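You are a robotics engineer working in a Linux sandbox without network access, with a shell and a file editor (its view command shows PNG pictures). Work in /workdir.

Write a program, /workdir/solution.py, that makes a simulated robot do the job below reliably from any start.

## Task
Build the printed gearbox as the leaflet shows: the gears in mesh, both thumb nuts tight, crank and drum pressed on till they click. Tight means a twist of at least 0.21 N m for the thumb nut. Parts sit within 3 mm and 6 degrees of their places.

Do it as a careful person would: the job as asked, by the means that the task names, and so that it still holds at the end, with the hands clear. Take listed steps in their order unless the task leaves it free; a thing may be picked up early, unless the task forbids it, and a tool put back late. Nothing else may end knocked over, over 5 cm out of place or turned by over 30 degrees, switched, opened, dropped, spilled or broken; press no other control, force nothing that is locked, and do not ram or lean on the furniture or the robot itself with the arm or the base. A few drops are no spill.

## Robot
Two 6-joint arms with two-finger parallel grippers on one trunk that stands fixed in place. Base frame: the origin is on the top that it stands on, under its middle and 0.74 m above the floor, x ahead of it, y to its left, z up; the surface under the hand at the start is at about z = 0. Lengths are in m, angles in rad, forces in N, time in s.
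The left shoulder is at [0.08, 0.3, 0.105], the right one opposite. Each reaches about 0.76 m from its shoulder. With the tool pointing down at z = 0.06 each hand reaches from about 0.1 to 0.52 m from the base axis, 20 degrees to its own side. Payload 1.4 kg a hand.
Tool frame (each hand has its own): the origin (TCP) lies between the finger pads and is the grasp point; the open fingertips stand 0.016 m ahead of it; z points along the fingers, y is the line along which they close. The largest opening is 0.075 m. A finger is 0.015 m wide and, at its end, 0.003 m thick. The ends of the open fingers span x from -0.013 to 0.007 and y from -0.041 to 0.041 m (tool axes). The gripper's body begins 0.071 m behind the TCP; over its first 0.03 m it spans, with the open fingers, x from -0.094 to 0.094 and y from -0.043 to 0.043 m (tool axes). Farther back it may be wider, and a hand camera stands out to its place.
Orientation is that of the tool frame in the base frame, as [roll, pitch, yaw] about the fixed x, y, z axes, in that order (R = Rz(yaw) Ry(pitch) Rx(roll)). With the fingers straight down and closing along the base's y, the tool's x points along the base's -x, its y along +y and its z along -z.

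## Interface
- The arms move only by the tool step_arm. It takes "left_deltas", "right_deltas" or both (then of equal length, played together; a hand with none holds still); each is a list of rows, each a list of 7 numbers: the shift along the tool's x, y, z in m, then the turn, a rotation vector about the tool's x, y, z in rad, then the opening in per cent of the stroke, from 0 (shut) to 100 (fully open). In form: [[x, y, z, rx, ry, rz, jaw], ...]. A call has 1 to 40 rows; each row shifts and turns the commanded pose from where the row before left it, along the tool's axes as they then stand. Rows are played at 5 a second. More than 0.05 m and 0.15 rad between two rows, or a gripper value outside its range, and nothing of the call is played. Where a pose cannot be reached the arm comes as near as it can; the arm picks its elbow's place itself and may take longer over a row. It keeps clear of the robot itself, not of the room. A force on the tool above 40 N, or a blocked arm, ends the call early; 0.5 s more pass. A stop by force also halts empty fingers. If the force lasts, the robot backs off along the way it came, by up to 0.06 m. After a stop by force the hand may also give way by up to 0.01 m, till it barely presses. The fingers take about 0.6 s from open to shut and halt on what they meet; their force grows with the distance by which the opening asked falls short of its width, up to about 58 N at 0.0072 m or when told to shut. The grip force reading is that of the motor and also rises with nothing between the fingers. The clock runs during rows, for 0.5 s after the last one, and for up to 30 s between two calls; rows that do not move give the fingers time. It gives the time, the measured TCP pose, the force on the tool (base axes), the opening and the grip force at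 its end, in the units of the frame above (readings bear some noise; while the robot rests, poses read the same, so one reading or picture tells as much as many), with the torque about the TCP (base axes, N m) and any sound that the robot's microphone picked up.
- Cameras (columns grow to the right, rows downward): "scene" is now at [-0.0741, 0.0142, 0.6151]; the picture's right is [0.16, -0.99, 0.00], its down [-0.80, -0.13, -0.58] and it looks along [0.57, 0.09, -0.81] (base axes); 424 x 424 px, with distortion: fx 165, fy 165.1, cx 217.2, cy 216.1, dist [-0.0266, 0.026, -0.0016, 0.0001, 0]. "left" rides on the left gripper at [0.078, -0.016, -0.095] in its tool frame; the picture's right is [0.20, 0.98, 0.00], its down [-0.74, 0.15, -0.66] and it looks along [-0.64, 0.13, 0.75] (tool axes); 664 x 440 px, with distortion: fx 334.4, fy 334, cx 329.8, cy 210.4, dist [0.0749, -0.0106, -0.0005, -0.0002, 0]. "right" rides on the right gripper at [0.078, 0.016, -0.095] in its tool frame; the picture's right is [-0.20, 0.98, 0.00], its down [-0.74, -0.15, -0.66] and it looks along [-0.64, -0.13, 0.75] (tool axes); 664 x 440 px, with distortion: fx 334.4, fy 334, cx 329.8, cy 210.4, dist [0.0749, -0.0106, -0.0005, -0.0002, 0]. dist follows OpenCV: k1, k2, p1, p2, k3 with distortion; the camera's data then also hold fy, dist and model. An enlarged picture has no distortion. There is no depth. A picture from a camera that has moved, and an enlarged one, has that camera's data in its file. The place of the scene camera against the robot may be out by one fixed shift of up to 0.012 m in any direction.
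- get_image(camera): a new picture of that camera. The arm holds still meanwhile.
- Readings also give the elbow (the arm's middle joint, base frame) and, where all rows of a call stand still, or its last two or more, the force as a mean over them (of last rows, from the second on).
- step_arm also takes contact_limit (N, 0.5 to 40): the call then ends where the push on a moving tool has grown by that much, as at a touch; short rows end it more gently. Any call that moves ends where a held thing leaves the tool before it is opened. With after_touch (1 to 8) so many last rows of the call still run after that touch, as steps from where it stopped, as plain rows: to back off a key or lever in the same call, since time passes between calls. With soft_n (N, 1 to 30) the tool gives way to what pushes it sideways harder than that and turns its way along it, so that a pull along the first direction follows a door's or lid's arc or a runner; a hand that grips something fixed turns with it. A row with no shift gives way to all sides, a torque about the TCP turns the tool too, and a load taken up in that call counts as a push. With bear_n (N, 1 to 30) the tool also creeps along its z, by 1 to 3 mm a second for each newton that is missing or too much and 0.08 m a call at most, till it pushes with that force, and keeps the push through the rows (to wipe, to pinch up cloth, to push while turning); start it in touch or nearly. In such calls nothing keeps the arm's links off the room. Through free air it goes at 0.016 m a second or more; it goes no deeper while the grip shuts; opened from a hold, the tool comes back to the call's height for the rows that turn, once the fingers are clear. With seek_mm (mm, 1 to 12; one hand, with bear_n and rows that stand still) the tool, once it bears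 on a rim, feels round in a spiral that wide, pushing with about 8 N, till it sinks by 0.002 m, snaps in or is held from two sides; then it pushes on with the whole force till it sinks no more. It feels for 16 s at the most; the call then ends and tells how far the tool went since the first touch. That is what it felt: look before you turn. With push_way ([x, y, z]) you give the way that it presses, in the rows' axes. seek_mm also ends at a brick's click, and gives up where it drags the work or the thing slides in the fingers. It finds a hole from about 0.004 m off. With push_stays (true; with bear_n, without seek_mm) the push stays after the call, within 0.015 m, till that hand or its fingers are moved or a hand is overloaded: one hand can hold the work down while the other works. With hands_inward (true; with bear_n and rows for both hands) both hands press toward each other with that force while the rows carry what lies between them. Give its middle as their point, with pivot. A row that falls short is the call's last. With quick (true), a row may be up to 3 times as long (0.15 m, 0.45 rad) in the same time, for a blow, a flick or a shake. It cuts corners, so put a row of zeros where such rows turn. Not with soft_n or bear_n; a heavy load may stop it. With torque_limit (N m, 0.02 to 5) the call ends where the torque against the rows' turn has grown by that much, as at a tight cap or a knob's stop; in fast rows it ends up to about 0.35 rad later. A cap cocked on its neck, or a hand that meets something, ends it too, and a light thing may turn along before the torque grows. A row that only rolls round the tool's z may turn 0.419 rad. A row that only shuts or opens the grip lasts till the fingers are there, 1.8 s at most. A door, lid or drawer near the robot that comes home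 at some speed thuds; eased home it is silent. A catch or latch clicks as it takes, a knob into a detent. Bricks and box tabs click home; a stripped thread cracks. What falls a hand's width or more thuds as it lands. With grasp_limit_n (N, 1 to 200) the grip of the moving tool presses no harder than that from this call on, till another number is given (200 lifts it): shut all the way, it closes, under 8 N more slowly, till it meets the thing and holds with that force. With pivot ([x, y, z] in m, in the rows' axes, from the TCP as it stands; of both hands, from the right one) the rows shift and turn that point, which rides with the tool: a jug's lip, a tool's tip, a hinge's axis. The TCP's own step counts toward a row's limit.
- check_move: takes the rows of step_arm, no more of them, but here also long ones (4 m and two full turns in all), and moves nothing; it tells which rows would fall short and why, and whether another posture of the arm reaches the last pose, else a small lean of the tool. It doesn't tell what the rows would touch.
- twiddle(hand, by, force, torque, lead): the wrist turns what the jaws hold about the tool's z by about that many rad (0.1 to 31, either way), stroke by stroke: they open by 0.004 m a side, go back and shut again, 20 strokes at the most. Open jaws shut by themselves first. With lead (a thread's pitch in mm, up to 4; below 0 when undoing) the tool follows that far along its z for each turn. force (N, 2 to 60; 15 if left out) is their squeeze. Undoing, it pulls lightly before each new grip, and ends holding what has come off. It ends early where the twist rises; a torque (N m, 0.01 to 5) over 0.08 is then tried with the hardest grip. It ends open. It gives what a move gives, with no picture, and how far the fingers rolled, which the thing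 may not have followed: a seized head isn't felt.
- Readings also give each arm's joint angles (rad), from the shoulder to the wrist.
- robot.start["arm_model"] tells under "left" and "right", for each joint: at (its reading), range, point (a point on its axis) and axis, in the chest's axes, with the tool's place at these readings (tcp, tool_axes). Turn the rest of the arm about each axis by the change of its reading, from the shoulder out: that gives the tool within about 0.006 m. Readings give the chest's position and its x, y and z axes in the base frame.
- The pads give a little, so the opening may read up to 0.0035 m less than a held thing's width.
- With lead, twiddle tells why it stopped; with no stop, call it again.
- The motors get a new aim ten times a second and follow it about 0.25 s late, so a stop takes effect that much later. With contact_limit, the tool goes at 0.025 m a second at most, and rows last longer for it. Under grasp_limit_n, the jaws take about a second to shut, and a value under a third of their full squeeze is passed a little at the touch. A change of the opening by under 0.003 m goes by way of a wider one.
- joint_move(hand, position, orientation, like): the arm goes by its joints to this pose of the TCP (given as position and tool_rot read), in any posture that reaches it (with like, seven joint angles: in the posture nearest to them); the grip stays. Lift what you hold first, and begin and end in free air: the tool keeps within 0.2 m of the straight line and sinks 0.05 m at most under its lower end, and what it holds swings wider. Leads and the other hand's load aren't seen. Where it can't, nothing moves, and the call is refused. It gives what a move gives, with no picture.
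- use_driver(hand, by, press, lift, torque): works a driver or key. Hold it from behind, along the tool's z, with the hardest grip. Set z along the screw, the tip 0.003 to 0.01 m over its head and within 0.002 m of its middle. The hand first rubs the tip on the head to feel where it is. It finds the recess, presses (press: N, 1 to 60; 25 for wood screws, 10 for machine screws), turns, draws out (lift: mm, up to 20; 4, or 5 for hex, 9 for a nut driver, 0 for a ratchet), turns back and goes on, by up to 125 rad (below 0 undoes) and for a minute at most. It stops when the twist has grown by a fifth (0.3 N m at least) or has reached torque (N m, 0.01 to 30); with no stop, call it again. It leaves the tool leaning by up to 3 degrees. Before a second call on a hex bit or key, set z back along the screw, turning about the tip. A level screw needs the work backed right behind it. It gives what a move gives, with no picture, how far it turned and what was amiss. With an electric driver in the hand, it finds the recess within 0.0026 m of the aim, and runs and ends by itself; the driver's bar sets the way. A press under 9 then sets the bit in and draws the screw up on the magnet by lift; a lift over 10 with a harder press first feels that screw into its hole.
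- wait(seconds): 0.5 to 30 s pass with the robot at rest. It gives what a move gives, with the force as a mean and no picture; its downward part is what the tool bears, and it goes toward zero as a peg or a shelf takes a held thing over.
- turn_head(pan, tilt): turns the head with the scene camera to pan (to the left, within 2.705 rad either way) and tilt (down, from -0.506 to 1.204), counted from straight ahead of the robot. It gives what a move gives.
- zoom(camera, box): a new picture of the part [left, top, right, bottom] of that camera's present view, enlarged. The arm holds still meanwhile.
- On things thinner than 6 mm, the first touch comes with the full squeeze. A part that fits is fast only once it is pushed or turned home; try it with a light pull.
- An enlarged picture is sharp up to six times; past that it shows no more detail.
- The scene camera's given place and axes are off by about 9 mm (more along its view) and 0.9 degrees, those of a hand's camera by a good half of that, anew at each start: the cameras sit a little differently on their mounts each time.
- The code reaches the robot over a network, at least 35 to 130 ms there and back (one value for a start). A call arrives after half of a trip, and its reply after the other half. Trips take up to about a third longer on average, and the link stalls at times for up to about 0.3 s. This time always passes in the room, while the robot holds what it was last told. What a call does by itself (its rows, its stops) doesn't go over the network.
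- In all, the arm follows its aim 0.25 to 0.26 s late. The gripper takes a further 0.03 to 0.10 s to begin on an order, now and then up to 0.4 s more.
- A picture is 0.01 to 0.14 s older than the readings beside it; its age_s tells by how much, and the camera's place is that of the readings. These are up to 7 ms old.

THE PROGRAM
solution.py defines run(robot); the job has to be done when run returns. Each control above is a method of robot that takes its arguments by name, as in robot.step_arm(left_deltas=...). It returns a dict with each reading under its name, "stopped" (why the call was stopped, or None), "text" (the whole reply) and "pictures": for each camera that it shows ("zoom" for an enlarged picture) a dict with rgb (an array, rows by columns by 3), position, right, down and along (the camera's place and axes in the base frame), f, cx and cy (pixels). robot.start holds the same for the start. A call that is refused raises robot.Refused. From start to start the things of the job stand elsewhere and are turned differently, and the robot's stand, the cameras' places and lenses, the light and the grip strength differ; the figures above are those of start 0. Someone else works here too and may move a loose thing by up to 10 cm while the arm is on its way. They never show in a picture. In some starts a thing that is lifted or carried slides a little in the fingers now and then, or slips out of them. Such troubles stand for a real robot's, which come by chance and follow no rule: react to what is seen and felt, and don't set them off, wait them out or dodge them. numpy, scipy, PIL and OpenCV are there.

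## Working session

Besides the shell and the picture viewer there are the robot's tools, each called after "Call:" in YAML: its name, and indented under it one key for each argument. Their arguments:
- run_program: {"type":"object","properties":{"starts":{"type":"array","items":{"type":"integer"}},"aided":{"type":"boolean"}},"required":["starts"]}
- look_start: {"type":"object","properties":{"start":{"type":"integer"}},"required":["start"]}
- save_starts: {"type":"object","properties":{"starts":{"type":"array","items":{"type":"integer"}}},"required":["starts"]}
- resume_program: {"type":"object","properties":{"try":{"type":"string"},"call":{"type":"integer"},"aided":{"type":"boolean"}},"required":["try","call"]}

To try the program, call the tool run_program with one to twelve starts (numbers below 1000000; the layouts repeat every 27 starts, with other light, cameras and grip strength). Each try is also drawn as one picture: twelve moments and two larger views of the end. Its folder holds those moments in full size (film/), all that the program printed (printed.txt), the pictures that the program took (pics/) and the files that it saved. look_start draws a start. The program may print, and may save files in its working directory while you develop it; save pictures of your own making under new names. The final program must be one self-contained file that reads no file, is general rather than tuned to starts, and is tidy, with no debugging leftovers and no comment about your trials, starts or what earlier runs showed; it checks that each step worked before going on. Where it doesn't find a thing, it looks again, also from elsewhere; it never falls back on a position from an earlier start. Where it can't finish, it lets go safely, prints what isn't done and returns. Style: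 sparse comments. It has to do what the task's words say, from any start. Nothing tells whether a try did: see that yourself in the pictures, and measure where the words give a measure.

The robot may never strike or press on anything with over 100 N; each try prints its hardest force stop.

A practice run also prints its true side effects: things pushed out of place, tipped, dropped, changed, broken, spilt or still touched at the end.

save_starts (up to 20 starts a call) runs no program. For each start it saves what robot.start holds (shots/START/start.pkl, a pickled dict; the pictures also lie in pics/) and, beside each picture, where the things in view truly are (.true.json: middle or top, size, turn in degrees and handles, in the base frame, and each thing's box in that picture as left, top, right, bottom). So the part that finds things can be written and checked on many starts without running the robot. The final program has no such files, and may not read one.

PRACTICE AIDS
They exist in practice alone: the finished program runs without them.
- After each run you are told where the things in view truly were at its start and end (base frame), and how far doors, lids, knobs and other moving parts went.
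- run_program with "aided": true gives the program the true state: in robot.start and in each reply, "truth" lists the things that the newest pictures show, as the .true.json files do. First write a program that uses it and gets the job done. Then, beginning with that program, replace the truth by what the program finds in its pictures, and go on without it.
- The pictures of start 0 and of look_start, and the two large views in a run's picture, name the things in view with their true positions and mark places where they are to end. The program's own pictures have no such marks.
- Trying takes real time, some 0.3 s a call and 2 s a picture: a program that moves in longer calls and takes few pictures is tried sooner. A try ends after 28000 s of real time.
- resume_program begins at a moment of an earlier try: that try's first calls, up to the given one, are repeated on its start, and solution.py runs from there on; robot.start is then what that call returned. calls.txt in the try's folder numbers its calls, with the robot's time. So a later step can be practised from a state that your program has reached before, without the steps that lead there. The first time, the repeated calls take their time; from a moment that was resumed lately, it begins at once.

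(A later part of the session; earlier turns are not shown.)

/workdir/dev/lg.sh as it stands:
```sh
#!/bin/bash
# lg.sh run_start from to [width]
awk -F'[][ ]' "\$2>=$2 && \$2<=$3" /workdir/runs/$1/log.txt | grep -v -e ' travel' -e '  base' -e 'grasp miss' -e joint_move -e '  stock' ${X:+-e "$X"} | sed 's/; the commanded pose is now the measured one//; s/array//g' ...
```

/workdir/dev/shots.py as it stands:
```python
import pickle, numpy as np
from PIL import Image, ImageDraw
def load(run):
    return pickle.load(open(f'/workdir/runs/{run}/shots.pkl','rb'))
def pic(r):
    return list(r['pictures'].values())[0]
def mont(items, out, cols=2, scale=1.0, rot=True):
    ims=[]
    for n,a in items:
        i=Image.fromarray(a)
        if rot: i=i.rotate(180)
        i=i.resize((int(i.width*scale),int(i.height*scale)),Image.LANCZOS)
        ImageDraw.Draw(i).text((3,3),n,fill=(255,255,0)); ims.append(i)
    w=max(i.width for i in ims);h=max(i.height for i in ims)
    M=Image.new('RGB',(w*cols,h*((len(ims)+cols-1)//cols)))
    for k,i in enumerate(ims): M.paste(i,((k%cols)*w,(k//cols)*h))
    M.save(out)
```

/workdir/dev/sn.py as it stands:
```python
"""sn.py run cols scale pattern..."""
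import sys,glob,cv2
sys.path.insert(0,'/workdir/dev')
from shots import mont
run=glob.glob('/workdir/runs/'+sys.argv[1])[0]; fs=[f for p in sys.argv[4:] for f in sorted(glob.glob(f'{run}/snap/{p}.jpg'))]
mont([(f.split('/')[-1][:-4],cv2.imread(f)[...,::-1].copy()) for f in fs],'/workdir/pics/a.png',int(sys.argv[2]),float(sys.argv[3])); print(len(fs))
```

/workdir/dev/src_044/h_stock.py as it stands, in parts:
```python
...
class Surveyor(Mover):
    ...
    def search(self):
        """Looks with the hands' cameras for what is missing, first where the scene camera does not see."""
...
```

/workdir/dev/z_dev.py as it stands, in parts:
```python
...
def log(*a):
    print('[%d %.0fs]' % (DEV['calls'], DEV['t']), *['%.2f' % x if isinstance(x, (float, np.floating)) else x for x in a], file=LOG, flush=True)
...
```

```bash
cd /workdir; grep -n "" runs/044_start121/log.txt | sed -n '/\[47[0-9] /,/\[53[0-9] /p' | cut -c1-230 | head -50; echo; X=zzzz dev/lg.sh 044_start120 200 330 200 | head -90
```

```text
276:[470 787s]   snug 2196 [0.35, 0.32, 0.37, 0.46]
277:[474 790s]   base left sigma [0.4 0.4 0.5 1.6 1.8 1.3] share 0.81 support 0.45 n 217 miss [ 0.  -0.  -0.1 -0.1 -0.5  0.2]
278:[475 790s]   seated thumb nut share 0.82 n 161 off [ 0.1 -0.1 -2.8 -0.2  0.2  1.1] yawsd 0.24 no truth
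279:[475 790s] STEP thumb nut threaded 2 left cost 1.76 tilt 8.00 (28, 4.5, 0.0) (455.0 11.9 0.0 yaw -3.6 lean 0.0)  
280:[476 790s]   travel left stops 2 lack 0.00
281:[478 795s]   sight thumb nut score 0.92 share 0.90 moved [-2.8  0.6 -0.8] (452.2 12.5 -0.8 yaw -6.6 lean 0.6) no truth
282:[479 795s]   travel left stops 2 lack 0.00
283:[481 797s]   sight thumb nut score 0.93 share 0.92 moved [ 0.1 -0.5  0.6] (452.4 12.1 -0.2 yaw -6.6 lean 0.6) no truth
284:[483 798s]   sight thumb nut score 0.93 share 0.92 moved [ 1.  -0.3  1.1] (453.4 11.8 0.9 yaw -6.8 lean 0.9) no truth
285:[485 801s]   grasp miss [ 0.4 -0.   0.1]
286:[486 802s]   gap 26.80 of 28
287:[488 804s]   travel left stops 2 lack 0.00
288:[490 809s]   held thumb nut share 0.65 n 164 support 0.31 moved [ -1.   -1.6 -19.7   1.3  -2.9   2.9] lean 2.10 no truth
289:[491 809s]   base left sigma [0.4 0.4 0.5 1.8 1.8 1.2] share 0.67 support 0.48 n 181 miss [ 0.1  0.  -0.   0.6  0.8 -0.2]
290:[493 814s]   lower -2.00 height 5.29 [-1.   1.4  3.4] F [ 1.8  2.9 23.1]
291:[496 818s]   over [-0.1 -0.4  7.7] aim [0. 0. 0.] 0.00
292:[497 819s]   lower -2.50 height 1.18 [-0.7  0.5  0.2] F [ 2.1 -2.5 16. ]
293:[500 822s]   base left sigma [0.4 0.4 0.5 1.7 1.8 1.2] share 0.64 support 0.27 n 161 miss [ 0.2  0.1 -0.1 -0.4  0.6  0.2]
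294:[501 822s]   seated thumb nut share 0.85 n 165 off [-0.1 -0.4  0.   0.1  0.1  1.6] yawsd 0.25 no truth
295:[501 822s] TIGHTEN threaded 2 left cost 3.12 arc 240 tilt 0.00
296:[502 822s]   travel left stops 2 lack 0.00
297:[504 828s]   base left sigma [0.4 0.4 0.5 1.6 1.8 1.3] share 0.80 support 0.43 n 44 miss [ 0.1  0.  -0.1  0.1 -0.6  0.7]
298:[504 828s]   base left sigma [ 0.4  0.4  4.8 16.  16.   1.3] share 0.80 support 0.43 n 45 miss [ 0.1  0.  -0.2  0.1 -0.6  0.6]
299:[504 828s] TROUBLE Trouble('the base is not where it was') 
300:[505 828s]   travel left stops 2 lack 0.00
301:[507 834s]   travel right stops 2 lack 0.00
302:[518 835s] base from afar (198.6 168.9 0.0 yaw -89.4 lean 0.0) no truth
303:[518 835s] TIGHTEN threaded 2 right cost 3.22 arc 234 tilt 8.00
304:[519 835s]   travel right stops 2 lack 0.00
305:[521 845s]   base right sigma [0.5 0.5 0.7 2.4 2.4 2. ] share 0.63 support 0.38 n 142 miss [ 0.1  0.1  0.2  1.3 -0.8 -1. ]
306:[528 864s]   stroke 210 Tz 0.09 F [ 0.   2.  -0.1] miss [ 0.  -0.5  1.4] gap 25.90
307:[532 882s]   stroke 420 Tz 0.05 F [-3.2 -1.   0.1] miss [-1.   0.1  0.8] gap 26.20

[200 292s]   sight pillar score 0.86 share 0.86 moved [-1.3 -0.6  2.4] (246.3 -82.3 2.4 yaw -2.0 lean 0.5) no truth
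[202 294s]   sight pillar score 0.85 share 0.83 moved [0.2 0.3 0.1] (246.7 -82.0 2.3 yaw -2.8 lean 0.6) no truth
[204 297s]   gap 14.80 of 16
[208 302s]   held pillar share 0.77 n 83 support 0.46 moved [-0.5 -0.1  2.3  0.4  0.1 -0. ] lean 0.57 no truth
[214 309s]   over [ 2.5 -1.3 56.7] aim [0. 0. 0.] 0.00
[215 310s]   lower 47.50 height 47.15 [-1.5  0.  47.2] F [ 3.2 -2.4  0.8]
[216 312s]   lower 35.50 height 34.97 [-0.5  1.3 35. ] F [-1.2 -0.2  1.7]
[217 313s]   lower 23.50 height 23.19 [-1.1  1.1 23.2] F [0.4 0.2 1.7]
[218 314s]   lower 11.50 height 10.44 [-1.7  0.6 10.4] F [1.4 0.4 0.6]
[219 316s]   lower -2.50 height 0.45 [-1.4  1.3 -0.3] F [-0.7 -0.7  9.4]
[223 319s]   seated pillar share 0.59 n 71 off [-0.1  0.1 -4.  -0.   0.3 -0.1] yawsd 3.92 no truth
[223 319s] STEP pillar plain 1 right cost 1.72 tilt 8.00 (16, 17, 0.0) (373.0 -219.8 0.0 yaw -1.3 lean 0.0)  
[228 330s]   sight pillar score 0.98 share 1.00 moved [ 6.9  8.4 -0.6] (379.9 -211.4 -0.6 yaw -3.9 lean 0.3) no truth
[230 332s]   sight pillar score 0.98 share 0.98 moved [-0.3  0.2  0.1] (379.0 -211.6 -0.4 yaw -5.4 lean 0.3) no truth
[232 336s]   gap 14.90 of 16
[236 341s]   held pillar share 0.93 n 71 support 0.55 moved [-0.1  0.  -0.2 -0.1  0.1 -0. ] lean 0.72 no truth
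[239 345s]   over [ 0.1  0.2 44.5] aim [0. 0. 0.] 0.00
[240 347s]   lower 35.50 height 41.70 [-0.2 -1.1 40.1] F [ 1.7  3.1 10.8]
[243 350s]   over [-0.4 -0.6 44.8] aim [-0.5 -0.5  0. ] 0.00
[244 351s]   lower 35.50 height 42.14 [-1.1 -0.6 40.4] F [0.8 0.  5.8]
[247 355s]   over [ 1.6 -0.6 43.8] aim [1.5 0.  0. ] 0.00
[248 356s]   lower 35.50 height 42.01 [-0.4 -1.4 40.3] F [2.7 1.8 8.9]
[251 360s]   over [-1.3  1.6 44.5] aim [-1.  1.  0.] 0.00
[252 361s]   lower 35.50 height 41.85 [-0.7 -0.7 40.2] F [1.2 3.1 8.5]
[255 364s]   over [ 1.6  1.7 43.9] aim [1.  1.5 0. ] -0.00
[256 366s]   lower 35.50 height 38.85 [ 0.1 -0.3 38. ] F [0.6 2.2 0.5]
[260 371s]   over [-1.6 -1.  44.2] aim [-1.5 -0.5  0. ] 0.00
[261 372s]   lower 35.50 height 41.26 [ 0.1 -1.7 39.8] F [-0.5  1.2 10.6]
[264 376s]   over [ 0.6 -1.6 45.7] aim [ 0.5 -2.   0. ] 0.00
[265 377s]   lower 35.50 height 41.39 [-0.7 -0.7 39.9] F [ 1.   2.6 11.2]
[271 384s]   over [-0.1  0.7 43.9] aim [0. 1. 0.] -0.00
[272 386s]   lower 35.50 height 40.93 [-1.3 -1.5 39.5] F [ 2.2  1.5 13.2]
[275 389s]   over [-2.1  0.7 45.1] aim [-2.   0.5  0. ] 0.00
[276 391s]   lower 35.50 height 42.34 [-1.1 -1.9 40.6] F [1.5 3.2 8.2]
[280 395s]   over [ 0.4  2.8 45.8] aim [0.  2.5 0. ] 0.00
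[281 396s]   lower 35.50 height 41.88 [-1.6 -2.  40.2] F [ 1.7  2.2 10.1]
[284 400s]   over [-0.6 -2.9 43.8] aim [-0.5 -2.5  0. ] -0.00
[285 402s]   lower 35.50 height 40.87 [-1.7 -1.2 39.5] F [ 1.2  0.4 12. ]
[288 406s]   over [ 2.4 -0.  44.7] aim [2.  0.5 0. ] 0.00
[289 407s]   lower 35.50 height 42.00 [-1.2 -1.  40.3] F [2.7 3.1 8.5]
[294 413s]   over [ 2.  -3.  44.7] aim [ 2.  -2.5  0. ] 0.00
[295 414s]   lower 35.50 height 40.97 [-0.9 -1.4 39.6] F [-0.7 -1.6  9.8]
[296 416s] TROUBLE Trouble('the pillar does not go on') 
[299 420s]   held pillar share 0.97 n 71 support 0.55 moved [-0.  -0.1  0.8 -0.8  0.7  1.2] lean 0.49 no truth
[302 423s]   over [ 0.4  0.5 45.1] aim [0. 0. 0.] 0.00
[303 425s]   lower 35.50 height 42.04 [-1.3  0.3 40.3] F [ 0.8  1.6 11.7]
[306 428s]   over [-0.4  0.2 45.8] aim [-0.5 -0.5  0. ] 0.00
[307 430s]   lower 35.50 height 37.28 [ 1.4  0.7 36.8] F [-0.2  1.   1.3]
[308 431s]   lower 23.50 height 25.95 [ 0.1  1.7 25.3] F [ 2.  -1.2  1.7]
[309 433s]   lower 11.50 height 13.35 [ 1.6  0.9 12.9] F [-2.4 -2.  -0.3]
[310 435s]   lower -2.50 height -0.17 [ 0.9  1.2 -0.8] F [2.3 1.5 6.7]
[314 438s]   seated pillar share 0.75 n 88 off [ 0.2 -0.5  3.6  0.2  0.   0.9] yawsd 3.53 no truth
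[314 438s] STEP pillar plain 2 right cost 1.89 tilt 8.00 (16, 17, 0.0) (213.0 -207.1 0.0 yaw -0.8 lean 0.0)  
[317 448s]   sight pillar score 0.74 share 0.78 moved [6.5 3.5 0.6] (219.4 -203.6 0.6 yaw 1.5 lean 0.1) no truth
[319 449s]   sight pillar score 0.76 share 0.74 moved [-0.7  0.9  0.1] (218.3 -203.0 0.5 yaw 3.8 lean 0.1) no truth
[323 455s]   gap 14.40 of 16
[327 461s]   held pillar share 0.86 n 66 support 0.53 moved [-0.3 -0.  -1.8  0.4  0.3  0.4] lean 0.43 no truth
```

```bash
cd /workdir; cat src/d_arm.py
```

```text
class Trouble(Exception):
    """A step that has to be tried afresh."""


class Stopped(Trouble):
    """A move that ended before its goal."""


class Dropped(Stopped):
    """A move during which the part left the fingers."""

    def __init__(self, kind, place):
        super().__init__(f'the {kind} slipped out of the fingers')
        self.place = place


class NoWay(Trouble):
    """A move that was given up before it began."""


class Calibration:
    """A Kalman filter over what the readings leave out. For each arm: the camera's mount, six joint offsets
    and three sags. Then the scene camera's mount, and the turn and place of the gearbox base."""
    BASE = slice(36, 39)

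    def __init__(self):
        arm = np.r_[[.5 * DEG] * 3, 3.5, 3.5, 4.5, np.array([2.5] * 6 + [1.3, 1.3, 1.]) * DEG]
        self.x, self.cover = np.zeros(39), np.diag(np.r_[arm, arm, [.8 * DEG] * 3, 7, 7, 10, 0, 0, 0] ** 2)

    @property
    def base(self):
        yaw, x, y = self.x[self.BASE]
        return flat(x, y, 0, yaw)

    def set_base(self, T):
        self.x[self.BASE], self.cover[self.BASE], self.cover[:, self.BASE] = (yaw_of(T), *T[:2, 3]), 0, 0
        self.loosen_base(10, 40)

    def loosen_base(self, degrees, mm):
        self.cover[self.BASE, self.BASE] += np.diag([degrees * DEG, mm, mm]) ** 2

    def update(self, H, miss, noise):
        S = H @ self.cover @ H.T
        surprise = miss @ np.linalg.solve(S + noise, miss) / len(miss)
        gain = np.linalg.solve(S + noise * max(1, surprise / 3), H @ self.cover).T
        self.x += gain @ miss
        self.cover -= gain @ H @ self.cover
        self.cover = (self.cover + self.cover.T) / 2


class Camera:
    """A camera whose true pose is learnt from what it sees."""

    def __init__(self, robot, name, calibration, states):
        self.robot, self.name, self.calibration, self.states = robot, name, calibration, states
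        self.lens = robot.start['pictures'][name]
        self.table = table_chroma(self.lens)

    @property
    def slip(self):
        return untwist(self.calibration.x[self.states[:6]])

    def zoom(self, point, span):
        """The whole picture, or span mm around a point."""
        lens, size = self.lens, np.array(self.lens['rgb'].shape[1::-1])
        corner, extent = np.zeros(2), size
        if point is not None:
            X = apply(inv(self.camera), point)
            ray = X[:2] / max(X[2], 20)
            extent = size * np.clip(2 * span * lens['f'] / max(X[2], 20) / size[1], 1 / 6, 1)
            middle = ray * (1 + lens['dist'][0] * min(ray @ ray, 1)) * lens['f'] + (lens['cx'], lens['cy'])
            corner = np.clip(middle - extent / 2, 0, size - extent)
        return self.robot.zoom(camera=self.name, box=[float(v) for v in (*corner, *(corner + extent))])

    def twists(self):
        """How the camera moves in the room with each state of the calibration."""
        G = np.zeros((6, len(self.calibration.x)))
        G[:, self.states[:6]] = adjoint(self.camera)
        return G

    def effects(self, T, is_base):
        """How something at T seems to move, along its own axes, with each state of the calibration."""
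        H = -adjoint(inv(T)) @ self.twists()
        if is_base:
            H[2, -3], H[3:5, -2:] = 1, T[:2, :2].T
        return H

    def doubt(self, T, is_base=False):
        H = self.effects(T, is_base)
        return np.sqrt(np.diag(H @ self.calibration.cover @ H.T)) / np.repeat([DEG, 1], 3)

    def learn(self, view, fit, place=None):
        """Takes in the sight of the base, or of something upright on the table near a place; gives its pose after that."""
        is_base = place is None
        expected = self.calibration.base if is_base else flat(*place[:2], 0, yaw_of(fit.T))
        H = self.effects(expected, is_base)
        play = H[:, self.states[6:12]] * .13 * DEG
        doubt = np.array([.1 * DEG] * 3 + [.4] * 3 if is_base else [.1 * DEG, .1 * DEG, 1e3, 5, 5, .4])
        noise = fit.cover * (1 if is_base else 4) + play @ play.T + np.diag(doubt ** 2)
        self.calibration.update(H, twist(inv(expected) @ fit.T), noise)
        seen = inv(view.camera) @ fit.T
        view.camera = self.camera
        return view.camera @ seen


class Head(Camera):
    def __init__(self, robot, calibration):
        super().__init__(robot, 'scene', calibration, np.arange(30, 36))
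        self.mount = camera_of(self.lens)

    @property
    def camera(self):
        return self.mount @ self.slip

    def look(self, point=None, span=0.):
        view = View(self.zoom(point, span)['pictures']['zoom'], self.table)
        self.mount, view.camera = view.camera, view.camera @ self.slip
        return view


class Arm(Camera):
    """One arm and its camera. Its poses and joint angles are the true ones, as far as they are known."""
    PLAY = np.array([.14, 0, 0, 0, .14, 0]) * DEG
    LAG = np.array([.08, .25, .2, .4, .5, .55]) * DEG + PLAY

    def __init__(self, robot, hand, calibration):
        super().__init__(robot, hand, calibration, np.arange(15) + (0 if hand == 'left' else 15))
        self.chain = Chain(robot.start['arm_model'][hand], np.array(robot.start['chest position']) * 1e3)
        self.angles, self.slack, self.bias, self.lag = np.zeros((4, 6))
        self.held, self.width, self.adrift, self.clicks = None, 0., False, 0
        self.read(robot.start)
        self.command, self.opening = self.reading, 75.
        self.mount = inv(self.reading) @ camera_of(self.lens)
        self.limbs = self.cover_limbs()

    def cover_limbs(self):
        """Balls (x, y, z, radius) around the upper arm, the forearm and the wrist in the square posture."""
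        _, shoulder, elbow, pitch, hinge, roll = self.chain.points
        axis = np.array([roll[0], roll[1], hinge[2]])
        housing = [(elbow + (x, -y, z), elbow + (x, y, z), 2, r) for x, y, z, r in ((0, 30, 0, 48), (0, 32, 68, 50), (45, 18, 64, 44))]
        runs = [[(shoulder + 60 * UP, elbow, 6, 44)], [*housing, (elbow + 50 * UP, pitch, 7, 42)],
                [(pitch - 40 * UP, axis, 2, 38), (axis, axis + (76, 0, 0), 4, 40)]]
        return [np.vstack([np.c_[np.linspace(a, b, n), np.full(n, r)] for a, b, n, r in link]) for link in runs]

    def balls(self, q, gap=None):
        """Centres and radii of balls around the arm: as it is, with its load, or else empty and open by gap."""
        M, hand = self.chain.links(q), hand_balls(min(gap or self.gap, 75), self.mount)
        if self.held and gap is None:
            corners = SHAPES[self.held.kind].outermost
            hand = np.vstack([hand, np.c_[apply(self.held.T, corners), np.ones(len(corners))]])
        parts = [(M[5] @ self.chain.tcp, hand), *zip(M[1:4], self.limbs)]
        return np.concatenate([apply(T, b[:, :3]) for T, b in parts], -2), np.concatenate([b[:, 3] for _, b in parts])

    def links(self):
        """Centres and radii of the balls around the upper arm and the forearm."""
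        return [values[-sum(map(len, self.limbs)):-len(self.limbs[-1])] for values in self.balls(self.q)]

    def read(self, reply):
        get = lambda name: np.array(reply[f'{self.name}_{name}'])
        self.note(pose(get('position') * 1e3, Rotation.from_euler('xyz', get('tool_rot')).as_matrix()), get('joint angles')[Chain.USED])
        self.gap, self.torque = get('finger_gap') * 1e3, get('torque')
        self.force = get('wrist_force')  #DEV
        self.clicks += bool(re.search('heard: .*(snap|click)', reply['text']))
        return reply

    def note(self, reading, angles):
        self.reading, finer = reading, self.chain.solve(reading)
        self.turn_motors(finer if np.abs(finer - angles).max() < .05 else angles)

    def turn_motors(self, angles):
        self.slack, self.angles = np.clip(self.slack + self.angles - angles, -self.PLAY, self.PLAY), angles

    def error(self, q):
        x = self.calibration.x[self.states[6:]]
        error = x[:6] + 0 * q
        error[..., 1:4] += x[6:9] * self.chain.levers(q)
        return error

    @property
    def q(self):
        return self.angles + self.error(self.angles) + self.slack

    @property
    def T(self):
        return self.chain.forward(self.q)

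    @property
    def eye(self):
        """The camera in the tool's frame."""
        return self.mount @ self.slip

    @property
    def camera(self):
        return self.T @ self.eye

    def margin(self, q):
        return self.chain.margin(q - self.error(q))

    def rows(self, poses):
        """The rows for these poses, rounded as the robot takes them, and where they end."""
        rows, end = [], self.command
        for T in poses:
            turn, shift = np.round(twist(inv(end) @ T).reshape(2, 3) / [[1], [1e3]], 4)
            rows.append([*map(float, shift), *map(float, turn), float(min(self.opening / .75, 100))])
            end = end @ pose(shift * 1e3, rot(turn))
        return rows, end

    def play(self, poses, **options):
        rows, self.command = self.rows(poses)
        reply = self.read(self.robot.step_arm(**{self.name + '_deltas': rows}, **options))
        stop = reply['stopped'] or 'out of reach' * ('out of reach' in reply['text'])
        if stop:
            self.command, self.adrift = self.reading, True
        if self.held and (self.gap < self.width - 4 or 'left the tool' in stop):
            drop = Dropped(self.held.kind, self.T[:3, 3] * (1, 1, 0))
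            self.grip(self.width + 8)
            raise drop
        if stop:
            raise Stopped(stop)

    def follow(self, path, speed=35., spin=.11, free=True, **options):
        """Runs through the joint angles of path, gently at both ends, making up for the joints' friction."""
        path = np.vstack([self.q, path])
        path = np.vstack([np.linspace(a, b, 8, endpoint=False) for a, b in zip(path, path[1:])] + [path[-1]])
        T = self.chain.forward(path)
        turn = np.linalg.norm(rotvec(T[:-1, :3, :3].swapaxes(1, 2) @ T[1:, :3, :3]), axis=1)
        run = np.r_[0, np.cumsum(np.maximum(np.linalg.norm(np.diff(T[:, :3, 3], axis=0), axis=1) / speed, turn / spin) + 1e-9)]
        count = int(run[-1] + 2) if run[-1] < 2 else int(run[-1] + 3.3)
        pace = np.minimum(.33 * np.minimum(np.arange(count) + 1, count - np.arange(count)), 1)
        goals = np.stack([np.interp(np.cumsum(pace) / pace.sum() * run[-1], run, q) for q in path.T], 1)
        motors, aims = goals - self.error(goals - self.error(goals)), []
        for step, motor in zip(np.diff(goals, axis=0, prepend=path[:1]), motors):
            self.lag = np.clip(self.lag + 8 * step, -self.LAG, self.LAG)
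            aims.append(np.clip(motor + self.lag + self.bias, self.chain.limits[:, 0] + .004, self.chain.limits[:, 1] - .004))
        poses = self.bridged(list(self.chain.forward(np.array(aims + aims[-1:] * (speed < 20)))))
        for motor in motors[:-2]:
            self.turn_motors(motor)
        for k in range(0, len(poses), 40):
            self.play(poses[k:k + 40], **options)
        DEV.setdefault('moves', []).append((self.name, path[0], path[-1], self.q, aims[-1] - self.angles, self.lag, self.bias, free, speed, self.gap))  #DEV
        if free:
            self.bias = np.clip(self.bias + .5 * (path[-1] - self.q), -3 * DEG, 3 * DEG)

    def bridged(self, poses):
        """Fills in rows wherever one would be too long."""
        filled = []
        for A, B in zip([self.command, *poses], poses):
            step = twist(inv(A) @ B)
            filled += list(between(A, B, int(max(np.linalg.norm(step[:3]) / .148, np.linalg.norm(step[3:]) / 49)) + 2)[1:])
        return filled

    def line(self, *poses, **options):
        """Straight moves through the poses."""
        way = [between(A, B, int(np.linalg.norm(twist(inv(A) @ B) * np.repeat([200, 1], 3)) / 12) + 2)[1:] for A, B in zip([self.T, *poses], poses)]
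        path = self.chain.solve(np.concatenate(way))
        if self.margin(path).min() < -.02:
            raise Trouble('the arm does not reach there')
        self.follow(path, **options)

    def settle(self, T, point=(0, 0, 0), tolerance=.8, tries=4):
        """Nudges the tool till one of its points is over where it would be at T."""
        for _ in range(tries):
            miss = apply(T, point) - apply(self.T, point)
            if np.hypot(*miss[:2]) < tolerance and abs(miss[2]) < 2.5:
                break
            self.line(T, speed=15)

    def regain(self):
        """Tells the arm its pose outright after the robot has shifted the commanded one by itself."""
        if self.adrift:
            position, turn = self.command[:3, 3] / 1e3, Rotation.from_matrix(self.command[:3, :3]).as_euler('xyz')
            with suppress(self.robot.Refused):
                self.read(self.robot.joint_move(hand=self.name, position=position.tolist(), orientation=turn.tolist(),
                                                like=np.insert(self.angles, 2, 0.).tolist()))
                self.adrift = False

    def grip(self, opening):
        self.opening, self.held = opening, None
        with suppress(Stopped):
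            self.play([self.command])
        self.width = self.gap

    def look(self, point=None, span=0.):
        view = View(self.zoom(point, span)['pictures']['zoom'], self.table)
        self.note(view.camera @ inv(self.mount), self.angles)
        view.camera = self.camera
        doubt = np.sqrt(np.diag(self.calibration.cover)[self.states[3:5]].max())
        view.hide(fingers(self.gap) + [PALM], self.T, view.f / 115 * (.3 + doubt))
        return view

    def twists(self):
        points, axes = self.chain.lines(self.q)
        joints = np.c_[axes, np.cross(points, axes)].T
        G = super().twists()
        G[:, self.states[6:]] = np.c_[joints, joints[:, 1:4] * self.chain.levers(self.angles)]
        return G

    def find_fingers(self, view):
        """Fixes the camera's mount by the outline of the open fingers."""
        bare = view.fork(0)
        bare.hide([PALM], self.T, 25)
        shape = Shape([(v, 'black', False) for v in fingers(self.gap)])
        fit = max((Fit(bare, shape, self.T, (.5, .5, .5, 4, 4, 4), reach) for reach in (24, 12)), key=lambda f: f.count)
        if fit.share < .5:
            return False
        H = np.zeros((6, len(self.calibration.x)))
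        H[:, self.states[:6]] = -adjoint(self.eye)
        self.calibration.update(H, twist(inv(self.T) @ fit.T), fit.cover + np.diag([.5 * DEG] * 3 + [.7, .4, 1.2]) ** 2)
        view.camera = self.camera
        return True
```

```bash
cd /workdir; ls runs/044_start113; sed -n 570,612p runs/044_start113/calls.txt | cut -c1-260; cat dev/z_dev.py
```

```text
calls.txt
film
film.png
keep
log.txt
pics
printed.txt
raw
snap
solution.py
570 952.7 s step_arm
571 952.8 s zoom
572 953.3 s zoom
573 954.5 s check_move
574 959.1 s step_arm
575 959.3 s zoom
576 961.5 s step_arm
577 961.7 s check_move
578 961.8 s check_move
579 963.1 s step_arm
580 967.2 s step_arm
581 968.2 s step_arm
582 975.9 s step_arm
583 977.1 s step_arm
584 978.4 s step_arm
585 979.6 s step_arm
586 981.0 s step_arm
587 982.5 s step_arm
588 983.9 s step_arm
589 985.4 s step_arm
590 986.8 s step_arm
591 987.9 s step_arm
592 992.9 s step_arm
593 994.0 s step_arm
594 995.5 s step_arm
595 997.3 s step_arm
596 999.2 s step_arm
597 1000.6 s step_arm
598 1002.1 s step_arm
599 1003.6 s step_arm
600 1005.0 s step_arm
601 1006.5 s step_arm
602 1007.9 s step_arm
603 1008.9 s step_arm
604 1011.0 s step_arm
605 1012.0 s step_arm
606 1019.2 s step_arm
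607 1020.5 s step_arm
608 1027.0 s step_arm
609 1028.0 s step_arm
610 1037.5 s step_arm
611 1038.5 s step_arm
612 1045.0 s step_arm
import time, pickle, os, sys, traceback
np.set_printoptions(precision=1, suppress=True, linewidth=220)
LOG = open('log.txt', 'w')
DEV = dict(t=0., calls=0, pics=0, truth=[], start=time.time())
def log(*a):
    print('[%d %.0fs]' % (DEV['calls'], DEV['t']), *['%.2f' % x if isinstance(x, (float, np.floating)) else x for x in a], file=LOG, flush=True)
def wrap(a, period=2 * np.pi):
    return (a + period / 2) % period - period / 2
def keep(name, obj):
    os.makedirs('keep', exist_ok=True)
    pickle.dump(obj, open('keep/%03d_%s.pkl' % (DEV['calls'], name), 'wb'))
def pz(T):
    return '(%.1f %.1f %.1f yaw %.1f lean %.1f)' % (*T[:3, 3], yaw_of(T) / DEG, lean_of(T) / DEG)
def show(view, fits, scale=1, crop=None, gamma=.7):
    im = cv2.resize((255*(view.rgb/255.)**gamma).astype(np.uint8), None, fx=scale, fy=scale, interpolation=cv2.INTER_CUBIC)
    b = cv2.resize(view.blind, im.shape[1::-1]) > 0; im[b] = im[b] * .7 + np.array([50, 0, 0])
    for f in fits:
        if not hasattr(f, 'X'): continue
        P = view.project(apply(f.M, f.X)) if hasattr(f, 'M') else view.pixel(apply(f.T, f.X))
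        for p, m, w, c in zip(P, f.miss, f.weight, f.colour):
            col = (255, 0, 0) if abs(m) > 1.2 or w < .2 else (0, 255, 255) if c >= 0 else (255, 255, 0)
            x, y = np.round((p + .5) * scale - .5).astype(int); im[max(y,0):max(y + 2, 0), max(x,0):max(x + 2, 0)] = col
    return im
def snap(name, view, *fits):
    os.makedirs('snap', exist_ok=True)
    cv2.imwrite('snap/%03d_%s.jpg' % (DEV['calls'], name.replace(' ', '_')), show(view, [f for f in fits if f is not None])[..., ::-1], [1, 90])
class Spy:
    def __init__(s, robot):
        s.robot, s.start, s.Refused = robot, robot.start, robot.Refused
        DEV['truth'] = robot.start.get('truth', [])
    def __getattr__(s, name):
        def call(**kw):
            r = getattr(s.robot, name)(**kw)
            DEV['calls'] += 1; DEV['t'] = r.get('t', DEV['t']); DEV['reply'] = r
            if r.get('truth'): DEV['truth'] = r['truth']
            if r.get('pictures'):
                os.makedirs('raw', exist_ok=True)
                p = dict(list(r['pictures'].values())[0]); p['rgb'] = cv2.imencode('.png', p['rgb'])[1]
                pickle.dump({**r, 'pictures': p}, open('raw/%03d.pkl' % DEV['calls'], 'wb'))
            extra = [l for l in r['text'].split('\n') if l and not l.startswith(('stopped in', 't:', 'left_', 'right_', 'chest', 'head', 'left joints allow', 'right joints allow', 'stops so far'))]
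            if name not in ('zoom', 'check_move') and (extra or r.get('stopped')):
                log('   <', name, {k: v for k, v in kw.items() if 'deltas' not in k}, r.get('stopped'), ' / '.join(extra)[:600])
            return r
        return call
def truth(kind, near=None):
    name = {'base': 'gearbox base', 'cover': 'gearbox cover'}.get(kind, kind)
    c = [t for t in DEV['truth'] if t['name'] == name]
    if not c: return 'no truth'
    t = min(c, key=lambda t: 0 if near is None else np.linalg.norm(np.array(t['centre']) * 1e3 - near))
    d = np.array(t['centre']) * 1e3
    return 'truth %s%s yaw %s tilt %s' % (d, '' if near is None else ' err %s' % (near - d), t.get('yaw'), t.get('tilt'))

class JobPickler(pickle.Pickler):
    def persistent_id(s, o):
        if isinstance(o, Spy): return 'spy'
        if isinstance(o, type) and globals().get(o.__name__) is o and o.__module__ == __name__: return o.__name__
def keep_job(job, name='job'):
    os.makedirs('keep', exist_ok=True)
    for c in [job.head, *job.arms]:
        c.lens = {k: (np.broadcast_to(np.uint8(0), v.shape) if k == 'rgb' else v) for k, v in c.lens.items()}
    JobPickler(open('keep/%03d_%s.pkl' % (DEV['calls'], name), 'wb')).dump(job)
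def load_job(spy, run, call, name='job'):
    import glob
    class U(pickle.Unpickler):
        def persistent_load(s, k): return spy if k == 'spy' else globals()[k]
    DEV['calls'] = call
    return U(open(glob.glob('/workdir/runs/%s/keep/%03d_%s.pkl' % (run, call, name))[0], 'rb')).load()
```

```bash
cd /workdir; cat > dev/st_stroke.py <<'EOF'
import glob, re, sys, numpy as np
for f in sorted(sum((glob.glob(f'/workdir/runs/{r}_start*/log.txt') for r in sys.argv[1:]), [])):
    head, ms, stops = None, [], 0
    def out():
        if ms:
            m = np.array(ms); n = np.hypot(m[:, 0], m[:, 1])
            if n.max() > 4: print(f.split('/')[3], head[:75], 'n', len(m), 'stops', stops, 'miss', np.round(n, 0).astype(int).tolist())
            tot.append(n.max())
    tot = globals().setdefault('tot', [])
    for l in open(f):
        if 'TIGHTEN' in l:
            out(); head, ms, stops = l.strip(), [], 0
        elif 'torque grew' in l: stops += 1
        elif '  stroke' in l:
            ms.append([float(x) for x in re.search(r'miss \[([^]]*)\]', l)[1].split()])
    out()
print(len(tot), np.percentile(tot, [50, 75, 90, 95, 100]))
EOF
python3 dev/st_stroke.py 034 037 038 040 041 044
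```

```text
034_start41 [655 1037s] TIGHTEN threaded 2 left cost 2.20 arc 240 tilt 0.00 n 11 stops 1 miss [0, 2, 1, 0, 0, 1, 1, 1, 1, 1, 5]
038_start86 [657 1112s] TIGHTEN threaded 2 right cost 2.42 arc 240 tilt 8.00 n 10 stops 4 miss [1, 1, 4, 4, 2, 3, 3, 3, 4, 3]
041_start110 [419 636s] TIGHTEN threaded 1 left cost 3.09 arc 240 tilt 0.00 n 10 stops 3 miss [1, 2, 3, 2, 3, 5, 3, 4, 3, 3]
044_start113 [572 953s] TIGHTEN threaded 2 right cost 3.28 arc 240 tilt 8.00 n 6 stops 3 miss [11, 10, 14, 15, 13, 14]
113 [ 2.11896201  2.46981781  3.19029773  3.57546406 15.1109232 ]
```

```bash
cd /workdir; ls runs/044_start113/film runs/044_start113/snap | tail -50; ls runs/044_start113/keep
```

```text
419_base.jpg
430_base.jpg
431_seated.jpg
434_base.jpg
532_base.jpg
533_seated.jpg
538_thumb_nut.jpg
541_thumb_nut.jpg
543_thumb_nut.jpg
553_held.jpg
554_base.jpg
571_base.jpg
572_seated.jpg
575_base.jpg
633_base.jpg
634_seated.jpg
639_base.jpg
656_base.jpg
750_base.jpg
751_seated.jpg
756_crank.jpg
758_crank.jpg
786_wide_crank.jpg
790_wide_crank.jpg
791_any0_crank.jpg
791_any1_crank.jpg
795_crank.jpg
798_crank.jpg
800_crank.jpg
810_held.jpg
831_wide_crank.jpg
835_wide_crank.jpg
836_any0_crank.jpg
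836_any1_crank.jpg
839_crank.jpg
842_crank.jpg
844_crank.jpg
850_held.jpg
857_crank.jpg
859_crank.jpg
866_held.jpg
867_base.jpg
874_base.jpg
875_seated.jpg
878_winding_drum.jpg
880_winding_drum.jpg
887_held.jpg
888_base.jpg
904_base.jpg
905_seated.jpg
032_job.pkl
060_job.pkl
092_job.pkl
118_job.pkl
141_job.pkl
187_job.pkl
215_job.pkl
235_job.pkl
259_job.pkl
283_job.pkl
311_job.pkl
345_job.pkl
370_job.pkl
533_job.pkl
751_job.pkl
875_job.pkl
```

```bash
cd /workdir; grep -h "seated crank" runs/0{34,37,38,40,41,44}_start*/log.txt | python3 -c "
import sys,re,numpy as np
v=np.array([[float(x) for x in re.search(r'off \[([^]]*)\]',l)[1].split()] for l in sys.stdin])
print(len(v)); print(np.sort(v[:,2]).round(1).tolist())"; X=zzzz dev/lg.sh 044_start117 580 625 200; cat src/c_parts.py | head -90
```

```text
55
[-2.6, -0.9, -0.8, -0.6, -0.5, -0.4, -0.3, -0.3, -0.2, -0.2, -0.2, -0.2, -0.2, -0.2, -0.2, -0.1, -0.1, -0.1, -0.1, -0.1, -0.1, -0.1, 0.0, 0.0, 0.0, 0.0, -0.0, 0.0, 0.1, 0.1, 0.1, 0.1, 0.1, 0.2, 0.2, 0.2, 0.2, 0.2, 0.2, 0.3, 0.4, 0.4, 0.4, 0.4, 0.4, 0.4, 0.5, 0.5, 0.5, 0.6, 0.7, 0.9, 1.4, 4.6, 7.1]
[580 1051s]   sight crank score 0.93 share 0.97 moved [-38.7  46.4   1.1] (205.6 376.5 1.1 yaw -19.3 lean 0.9) no truth
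[580 1051s] TROUBLE NoWay('the crank has been moved') 
[580 1051s] STEP crank A left cost 1.35 tilt 0.00 (22, 2, 0) (205.5 376.5 1.0 yaw -19.3 lean 0.0)  
[583 1056s]   sight crank score 0.94 share 0.95 moved [-0.8 -0.7  0.3] (204.7 375.7 1.3 yaw -19.4 lean 0.7) no truth
[585 1057s]   sight crank score 0.93 share 0.95 moved [-0.6  0.8 -0.1] (204.0 376.5 1.2 yaw -19.1 lean 0.4) no truth
[588 1062s]   gap 20.70 of 22
[592 1068s]   held crank share 0.89 n 126 support 0.64 moved [-0.4 -1.2  0.1  0.5 -0.2  0. ] lean 2.03 no truth
[595 1072s]   over [-0.  -0.3 12.6] aim [0. 0. 0.] 0.00
[596 1073s]   lower 3.50 height 3.22 [-0.8 -0.9  3.2] F [-0.4  0.4  1.9]
[597 1074s]    < step_arm {} None heard: snap
[597 1074s]   lower -2.50 height 0.66 [-0.7 -0.2 -0.2] F [ 0.8 -2.4 12. ]
[601 1077s]   seated crank share 0.89 n 136 off [-0.2 -0.4  4.6 -0.6  0.2  0.7] yawsd 0.17 no truth
[601 1077s] STEP winding drum D left cost 1.23 tilt 0.00 (40, 1.5, 0.0) (393.4 338.6 0.0 yaw 5.5 lean 0.0)  
[604 1085s]   sight winding drum score 0.94 share 0.99 moved [-6.6  0.4 -1.8] (386.9 338.9 -1.8 yaw 8.4 lean 0.6) no truth
[606 1087s]   sight winding drum score 0.95 share 0.99 moved [-0.3  0.3  0.9] (386.7 339.2 -0.8 yaw 8.9 lean 0.6) no truth
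[612 1095s]   gap 38.50 of 40
[616 1102s]   held winding drum share 0.96 n 170 support 0.69 moved [0.2 0.2 0.3 0.8 1.1 0.1] lean 0.40 no truth
[622 1109s]   over [-0.7  0.1 12.4] aim [0. 0. 0.] 0.00
[623 1111s]   lower 3.50 height 3.37 [0.4 1.  3.4] F [-0.9 -0.1  0.6]
[624 1112s]    < step_arm {} None heard: snap
[624 1112s]   lower -2.50 height -0.06 [-0.7 -0.1 -0.7] F [0.5 0.9 6.7]


def circle(r, z, x=0., y=0., n=40):
    a = np.arange(n) * 2 * np.pi / n
    return np.c_[x + r * np.cos(a), y + r * np.sin(a), np.full(n, z)]


def rod(r, z0, z1, c0=0., c1=0., x=0., y=0., n=40):
    """A cylinder with the chamfers c0 and c1."""
    return np.vstack([circle(a, z, x, y, n) for a, z in ((r - c0, z0), (r, z0 + c0), (r, z1 - c1), (r - c1, z1))])


def box(xs, ys, zs):
    return np.array([(x, y, z) for x in xs for y in ys for z in zs], float)


def slab(x, y, z, c0=.5, c1=.5):
    return np.vstack([box((c - x, x - c), (c - y, y - c), [h]) for c, h in ((c0, 0), (0, c0), (0, z - c1), (c1, z))])


def teeth(count, sections, z, phase=0.):
    """Sections of a tooth: radius, half width, half height."""
    one = np.vstack([box([r], (-w, w), (z - h, z + h)) for r, w, h in sections])
    return [apply(flat(0, 0, 0, phase + k * 2 * np.pi / count), one) for k in range(count)]


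def wheel(z):
    return [rod(21.8, z, z + 10, .3, .3)] + teeth(20, [(21.3, 2.1, 3.3), (24.4, 1.8, 3.4), (27.4, .6, 3.5), (21.3, .3, 5), (25, .3, 4.4)], z + 5)


def pinion(z, phase=0.):
    return teeth(10, [(9, 1.3, 4.4), (12.3, 1.7, 4.1), (14.85, .5, 4.2), (9, .3, 5), (12.6, .3, 4.8)], z + 5, phase)


def solid(colour, hulls, holes=()):
    return Shape([(v, colour, False) for v in hulls], [(h, None) for h in holes])


PINS = dict(zip('ABCD', [(38.1 * (k - 1.5), 0.) for k in range(4)]))
POSTS = {'threaded 1': (-105.15, -17.), 'plain 1': (-105.15, 17.), 'plain 2': (105.15, -17.), 'threaded 2': (105.15, 17.)}
SPOTS = {**PINS, **POSTS}
TOPS = {'A': 42, 'B': 54, 'C': 54, 'D': 42, 'threaded 1': 66, 'threaded 2': 66, 'plain 1': 54, 'plain 2': 54}
LABELS = [(np.array([(x0, -43, 12), (x0 + 44, -43, 12), (x0 + 44, -32, 12), (x0, -32, 12)]), c)
          for x0, c in ((-79.15, 'orange'), (35.15, 'green'))]
BASE_LINES = LABELS + [(box((-124.8, 124.8), (-44.8, 44.8), [11.85])[[0, 2, 3, 1]], None)]

SHAPES = {
    'base': Shape([(slab(125, 45, 12, 1.7), 'grey', False)] + [(rod(4, 11, TOPS[k], 0, 1, *SPOTS[k], 24), None, False) for k in SPOTS], BASE_LINES),
    'cover': Shape([(slab(118, 28, 8), 'grey', True)], [(circle(8.6 if k in 'AD' else 4.6, 8, *SPOTS[k]), None) for k in SPOTS]),
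    'pillar': solid('white', [rod(8, 0, 34, .5, .5)], [circle(4.75, 34)]),
    'long spacer': solid('black', [rod(8, 0, 22, .5, .5)], [circle(4.6, 22)]),
    'short spacer': solid('yellow', [rod(8, 0, 11, .5, .5)], [circle(4.75, 11)]),
    'thumb nut': solid('yellow', [rod(13.25, 4.7, 14, .35, .35), rod(8, 0, 8)] + teeth(18, [(12.7, 1.7, 4.65), (13.05, 1.7, 4.3), (14, .6, 4.3)], 9.35),
                       [circle(4.3, 14), circle(4.3, 0)]),
    'winding drum': solid('green', [rod(20, 0, 3, .5, .5), rod(20, 15, 18, .5, .5), rod(14, 1, 17)], [circle(5.2, 18)]),
    'crank': solid('orange', [rod(11, 0, 11.7, .6, .6), rod(7.4, 0, 7.7, .5, .5, 27.7), box((8, 27.7), (-6.8, 6.8), (.3, 7.4)),
                              np.vstack([circle(r, z, 27.7) for r, z in ((5.8, 7), (7, 27.1), (5, 30))])],
                   [circle(5.1, 11.7), circle(5.1, 0)]),
    'input pinion': solid('orange', [rod(9.45, 0, 10, .3, .3), rod(8, 9, 44.5, 0, .5), rod(4.8, 40, 56, 0, 1.3)] + pinion(0),
                          [circle(4.3, 0)]),
    'output gear': solid('green', wheel(0) + [rod(8, 9, 22.2, 0, .6), rod(4.8, 20, 34, 0, 1.3)], [circle(4.3, 0)]),
    'double gear': solid('blue', wheel(0) + [rod(9.45, 9, 22, 0, .4)] + pinion(11.2, 9 * DEG), [circle(4.3, 22), circle(4.3, 0)]),
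}
PLAIN = {kind: Shape([(v, None, creases) for v, _, creases in shape.solids], shape.outlines) for kind, shape in SHAPES.items()}


def fingers(gap):
    tip = np.vstack([box((-2.9, 7), (.45, 2.2), [16]), box((-33.2, 7.7), (.75, 9.65), [-25])])
    root = np.vstack([box((-14.5, 7.2), (.75, .9), [2]), box((-58.3, 8.3), (2.65, 24.1), (-55.2, -75))])
    return [(v + (0, gap / 2, 0)) * (1, side, 1) for v in (tip, root) for side in (1, -1)]


PALM = box((-95, 12), (-56, 56), (-68, -90))


def hand_balls(gap, eye):
    """Balls (x, y, z, radius) over the fingers and around the gripper's body and its camera."""
    balls = []
    for z, back, thick, r in ((16, -5, 2.5, 0), (11, -9, 3.5, 0), (5, -14, 4.5, 0), (-2, -20, 6, 0), (-10, -27, 7.5, .5),
                              (-19, -36, 10, 1), (-29, -46, 13.5, 2), (-41, -60, 19, 4), (-55, -76, 24, 6)):
        xs = np.linspace(back, 7.5, min(int((7.5 - back) / 7) + 2, 7))
        balls += [(x, side * (gap / 2 + y), z, r) for x in xs for y in (.5, thick) for side in (1, -1)]
    balls += [(x, y, -78, 20) for x in (-84, -56, -28, 0) for y in (-42, -14, 14, 42)]
    balls += [(-44, 0, -108, 38), (-44, 0, -140, 38), (50, eye[1, 3], -100, 15), (25, eye[1, 3], -100, 15)]
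    balls += [(*apply(eye, (0, 0, -11.5)), 18), *[(*corner, 6) for corner in apply(eye, box((-12, 12), (-12, 12), (-23, 0)))]]
    return np.array(balls)
```

```bash
cd /workdir; grep -H "seated crank" runs/0{34,37,38,40,41,44}_start*/log.txt | grep -E "off \[ *[-0-9.]+ +[-0-9.]+ +(-2\.6|4\.6|7\.1|1\.4)" | cut -c1-200; python3 dev/sn.py 044_start117 3 0.9 '585_crank*' '592_held*' '601_seated*'
```

```text
runs/038_start83/log.txt:[619 1085s]   seated crank share 0.81 n 125 off [-0.5  0.3  7.1  1.2  0.6  1.6] yawsd 0.18 truth [330. 121.  73.] err [-14.7  10.5   0.1] yaw -77.0 tilt 0
runs/038_start93/log.txt:[624 1076s]   seated crank share 0.99 n 144 off [-0.1 -0.1  1.4 -0.6  0.4  0.3] yawsd 0.16 truth [270.  58.  73.] err [-12.4  -2.    1.1] yaw 167.0 tilt 0
runs/044_start115/log.txt:[563 1003s]   seated crank share 0.93 n 146 off [ 0.   0.4 -2.6  1.1 -0.3  2.1] yawsd 0.15 no truth
runs/044_start117/log.txt:[601 1077s]   seated crank share 0.89 n 136 off [-0.2 -0.4  4.6 -0.6  0.2  0.7] yawsd 0.17 no truth
3
```

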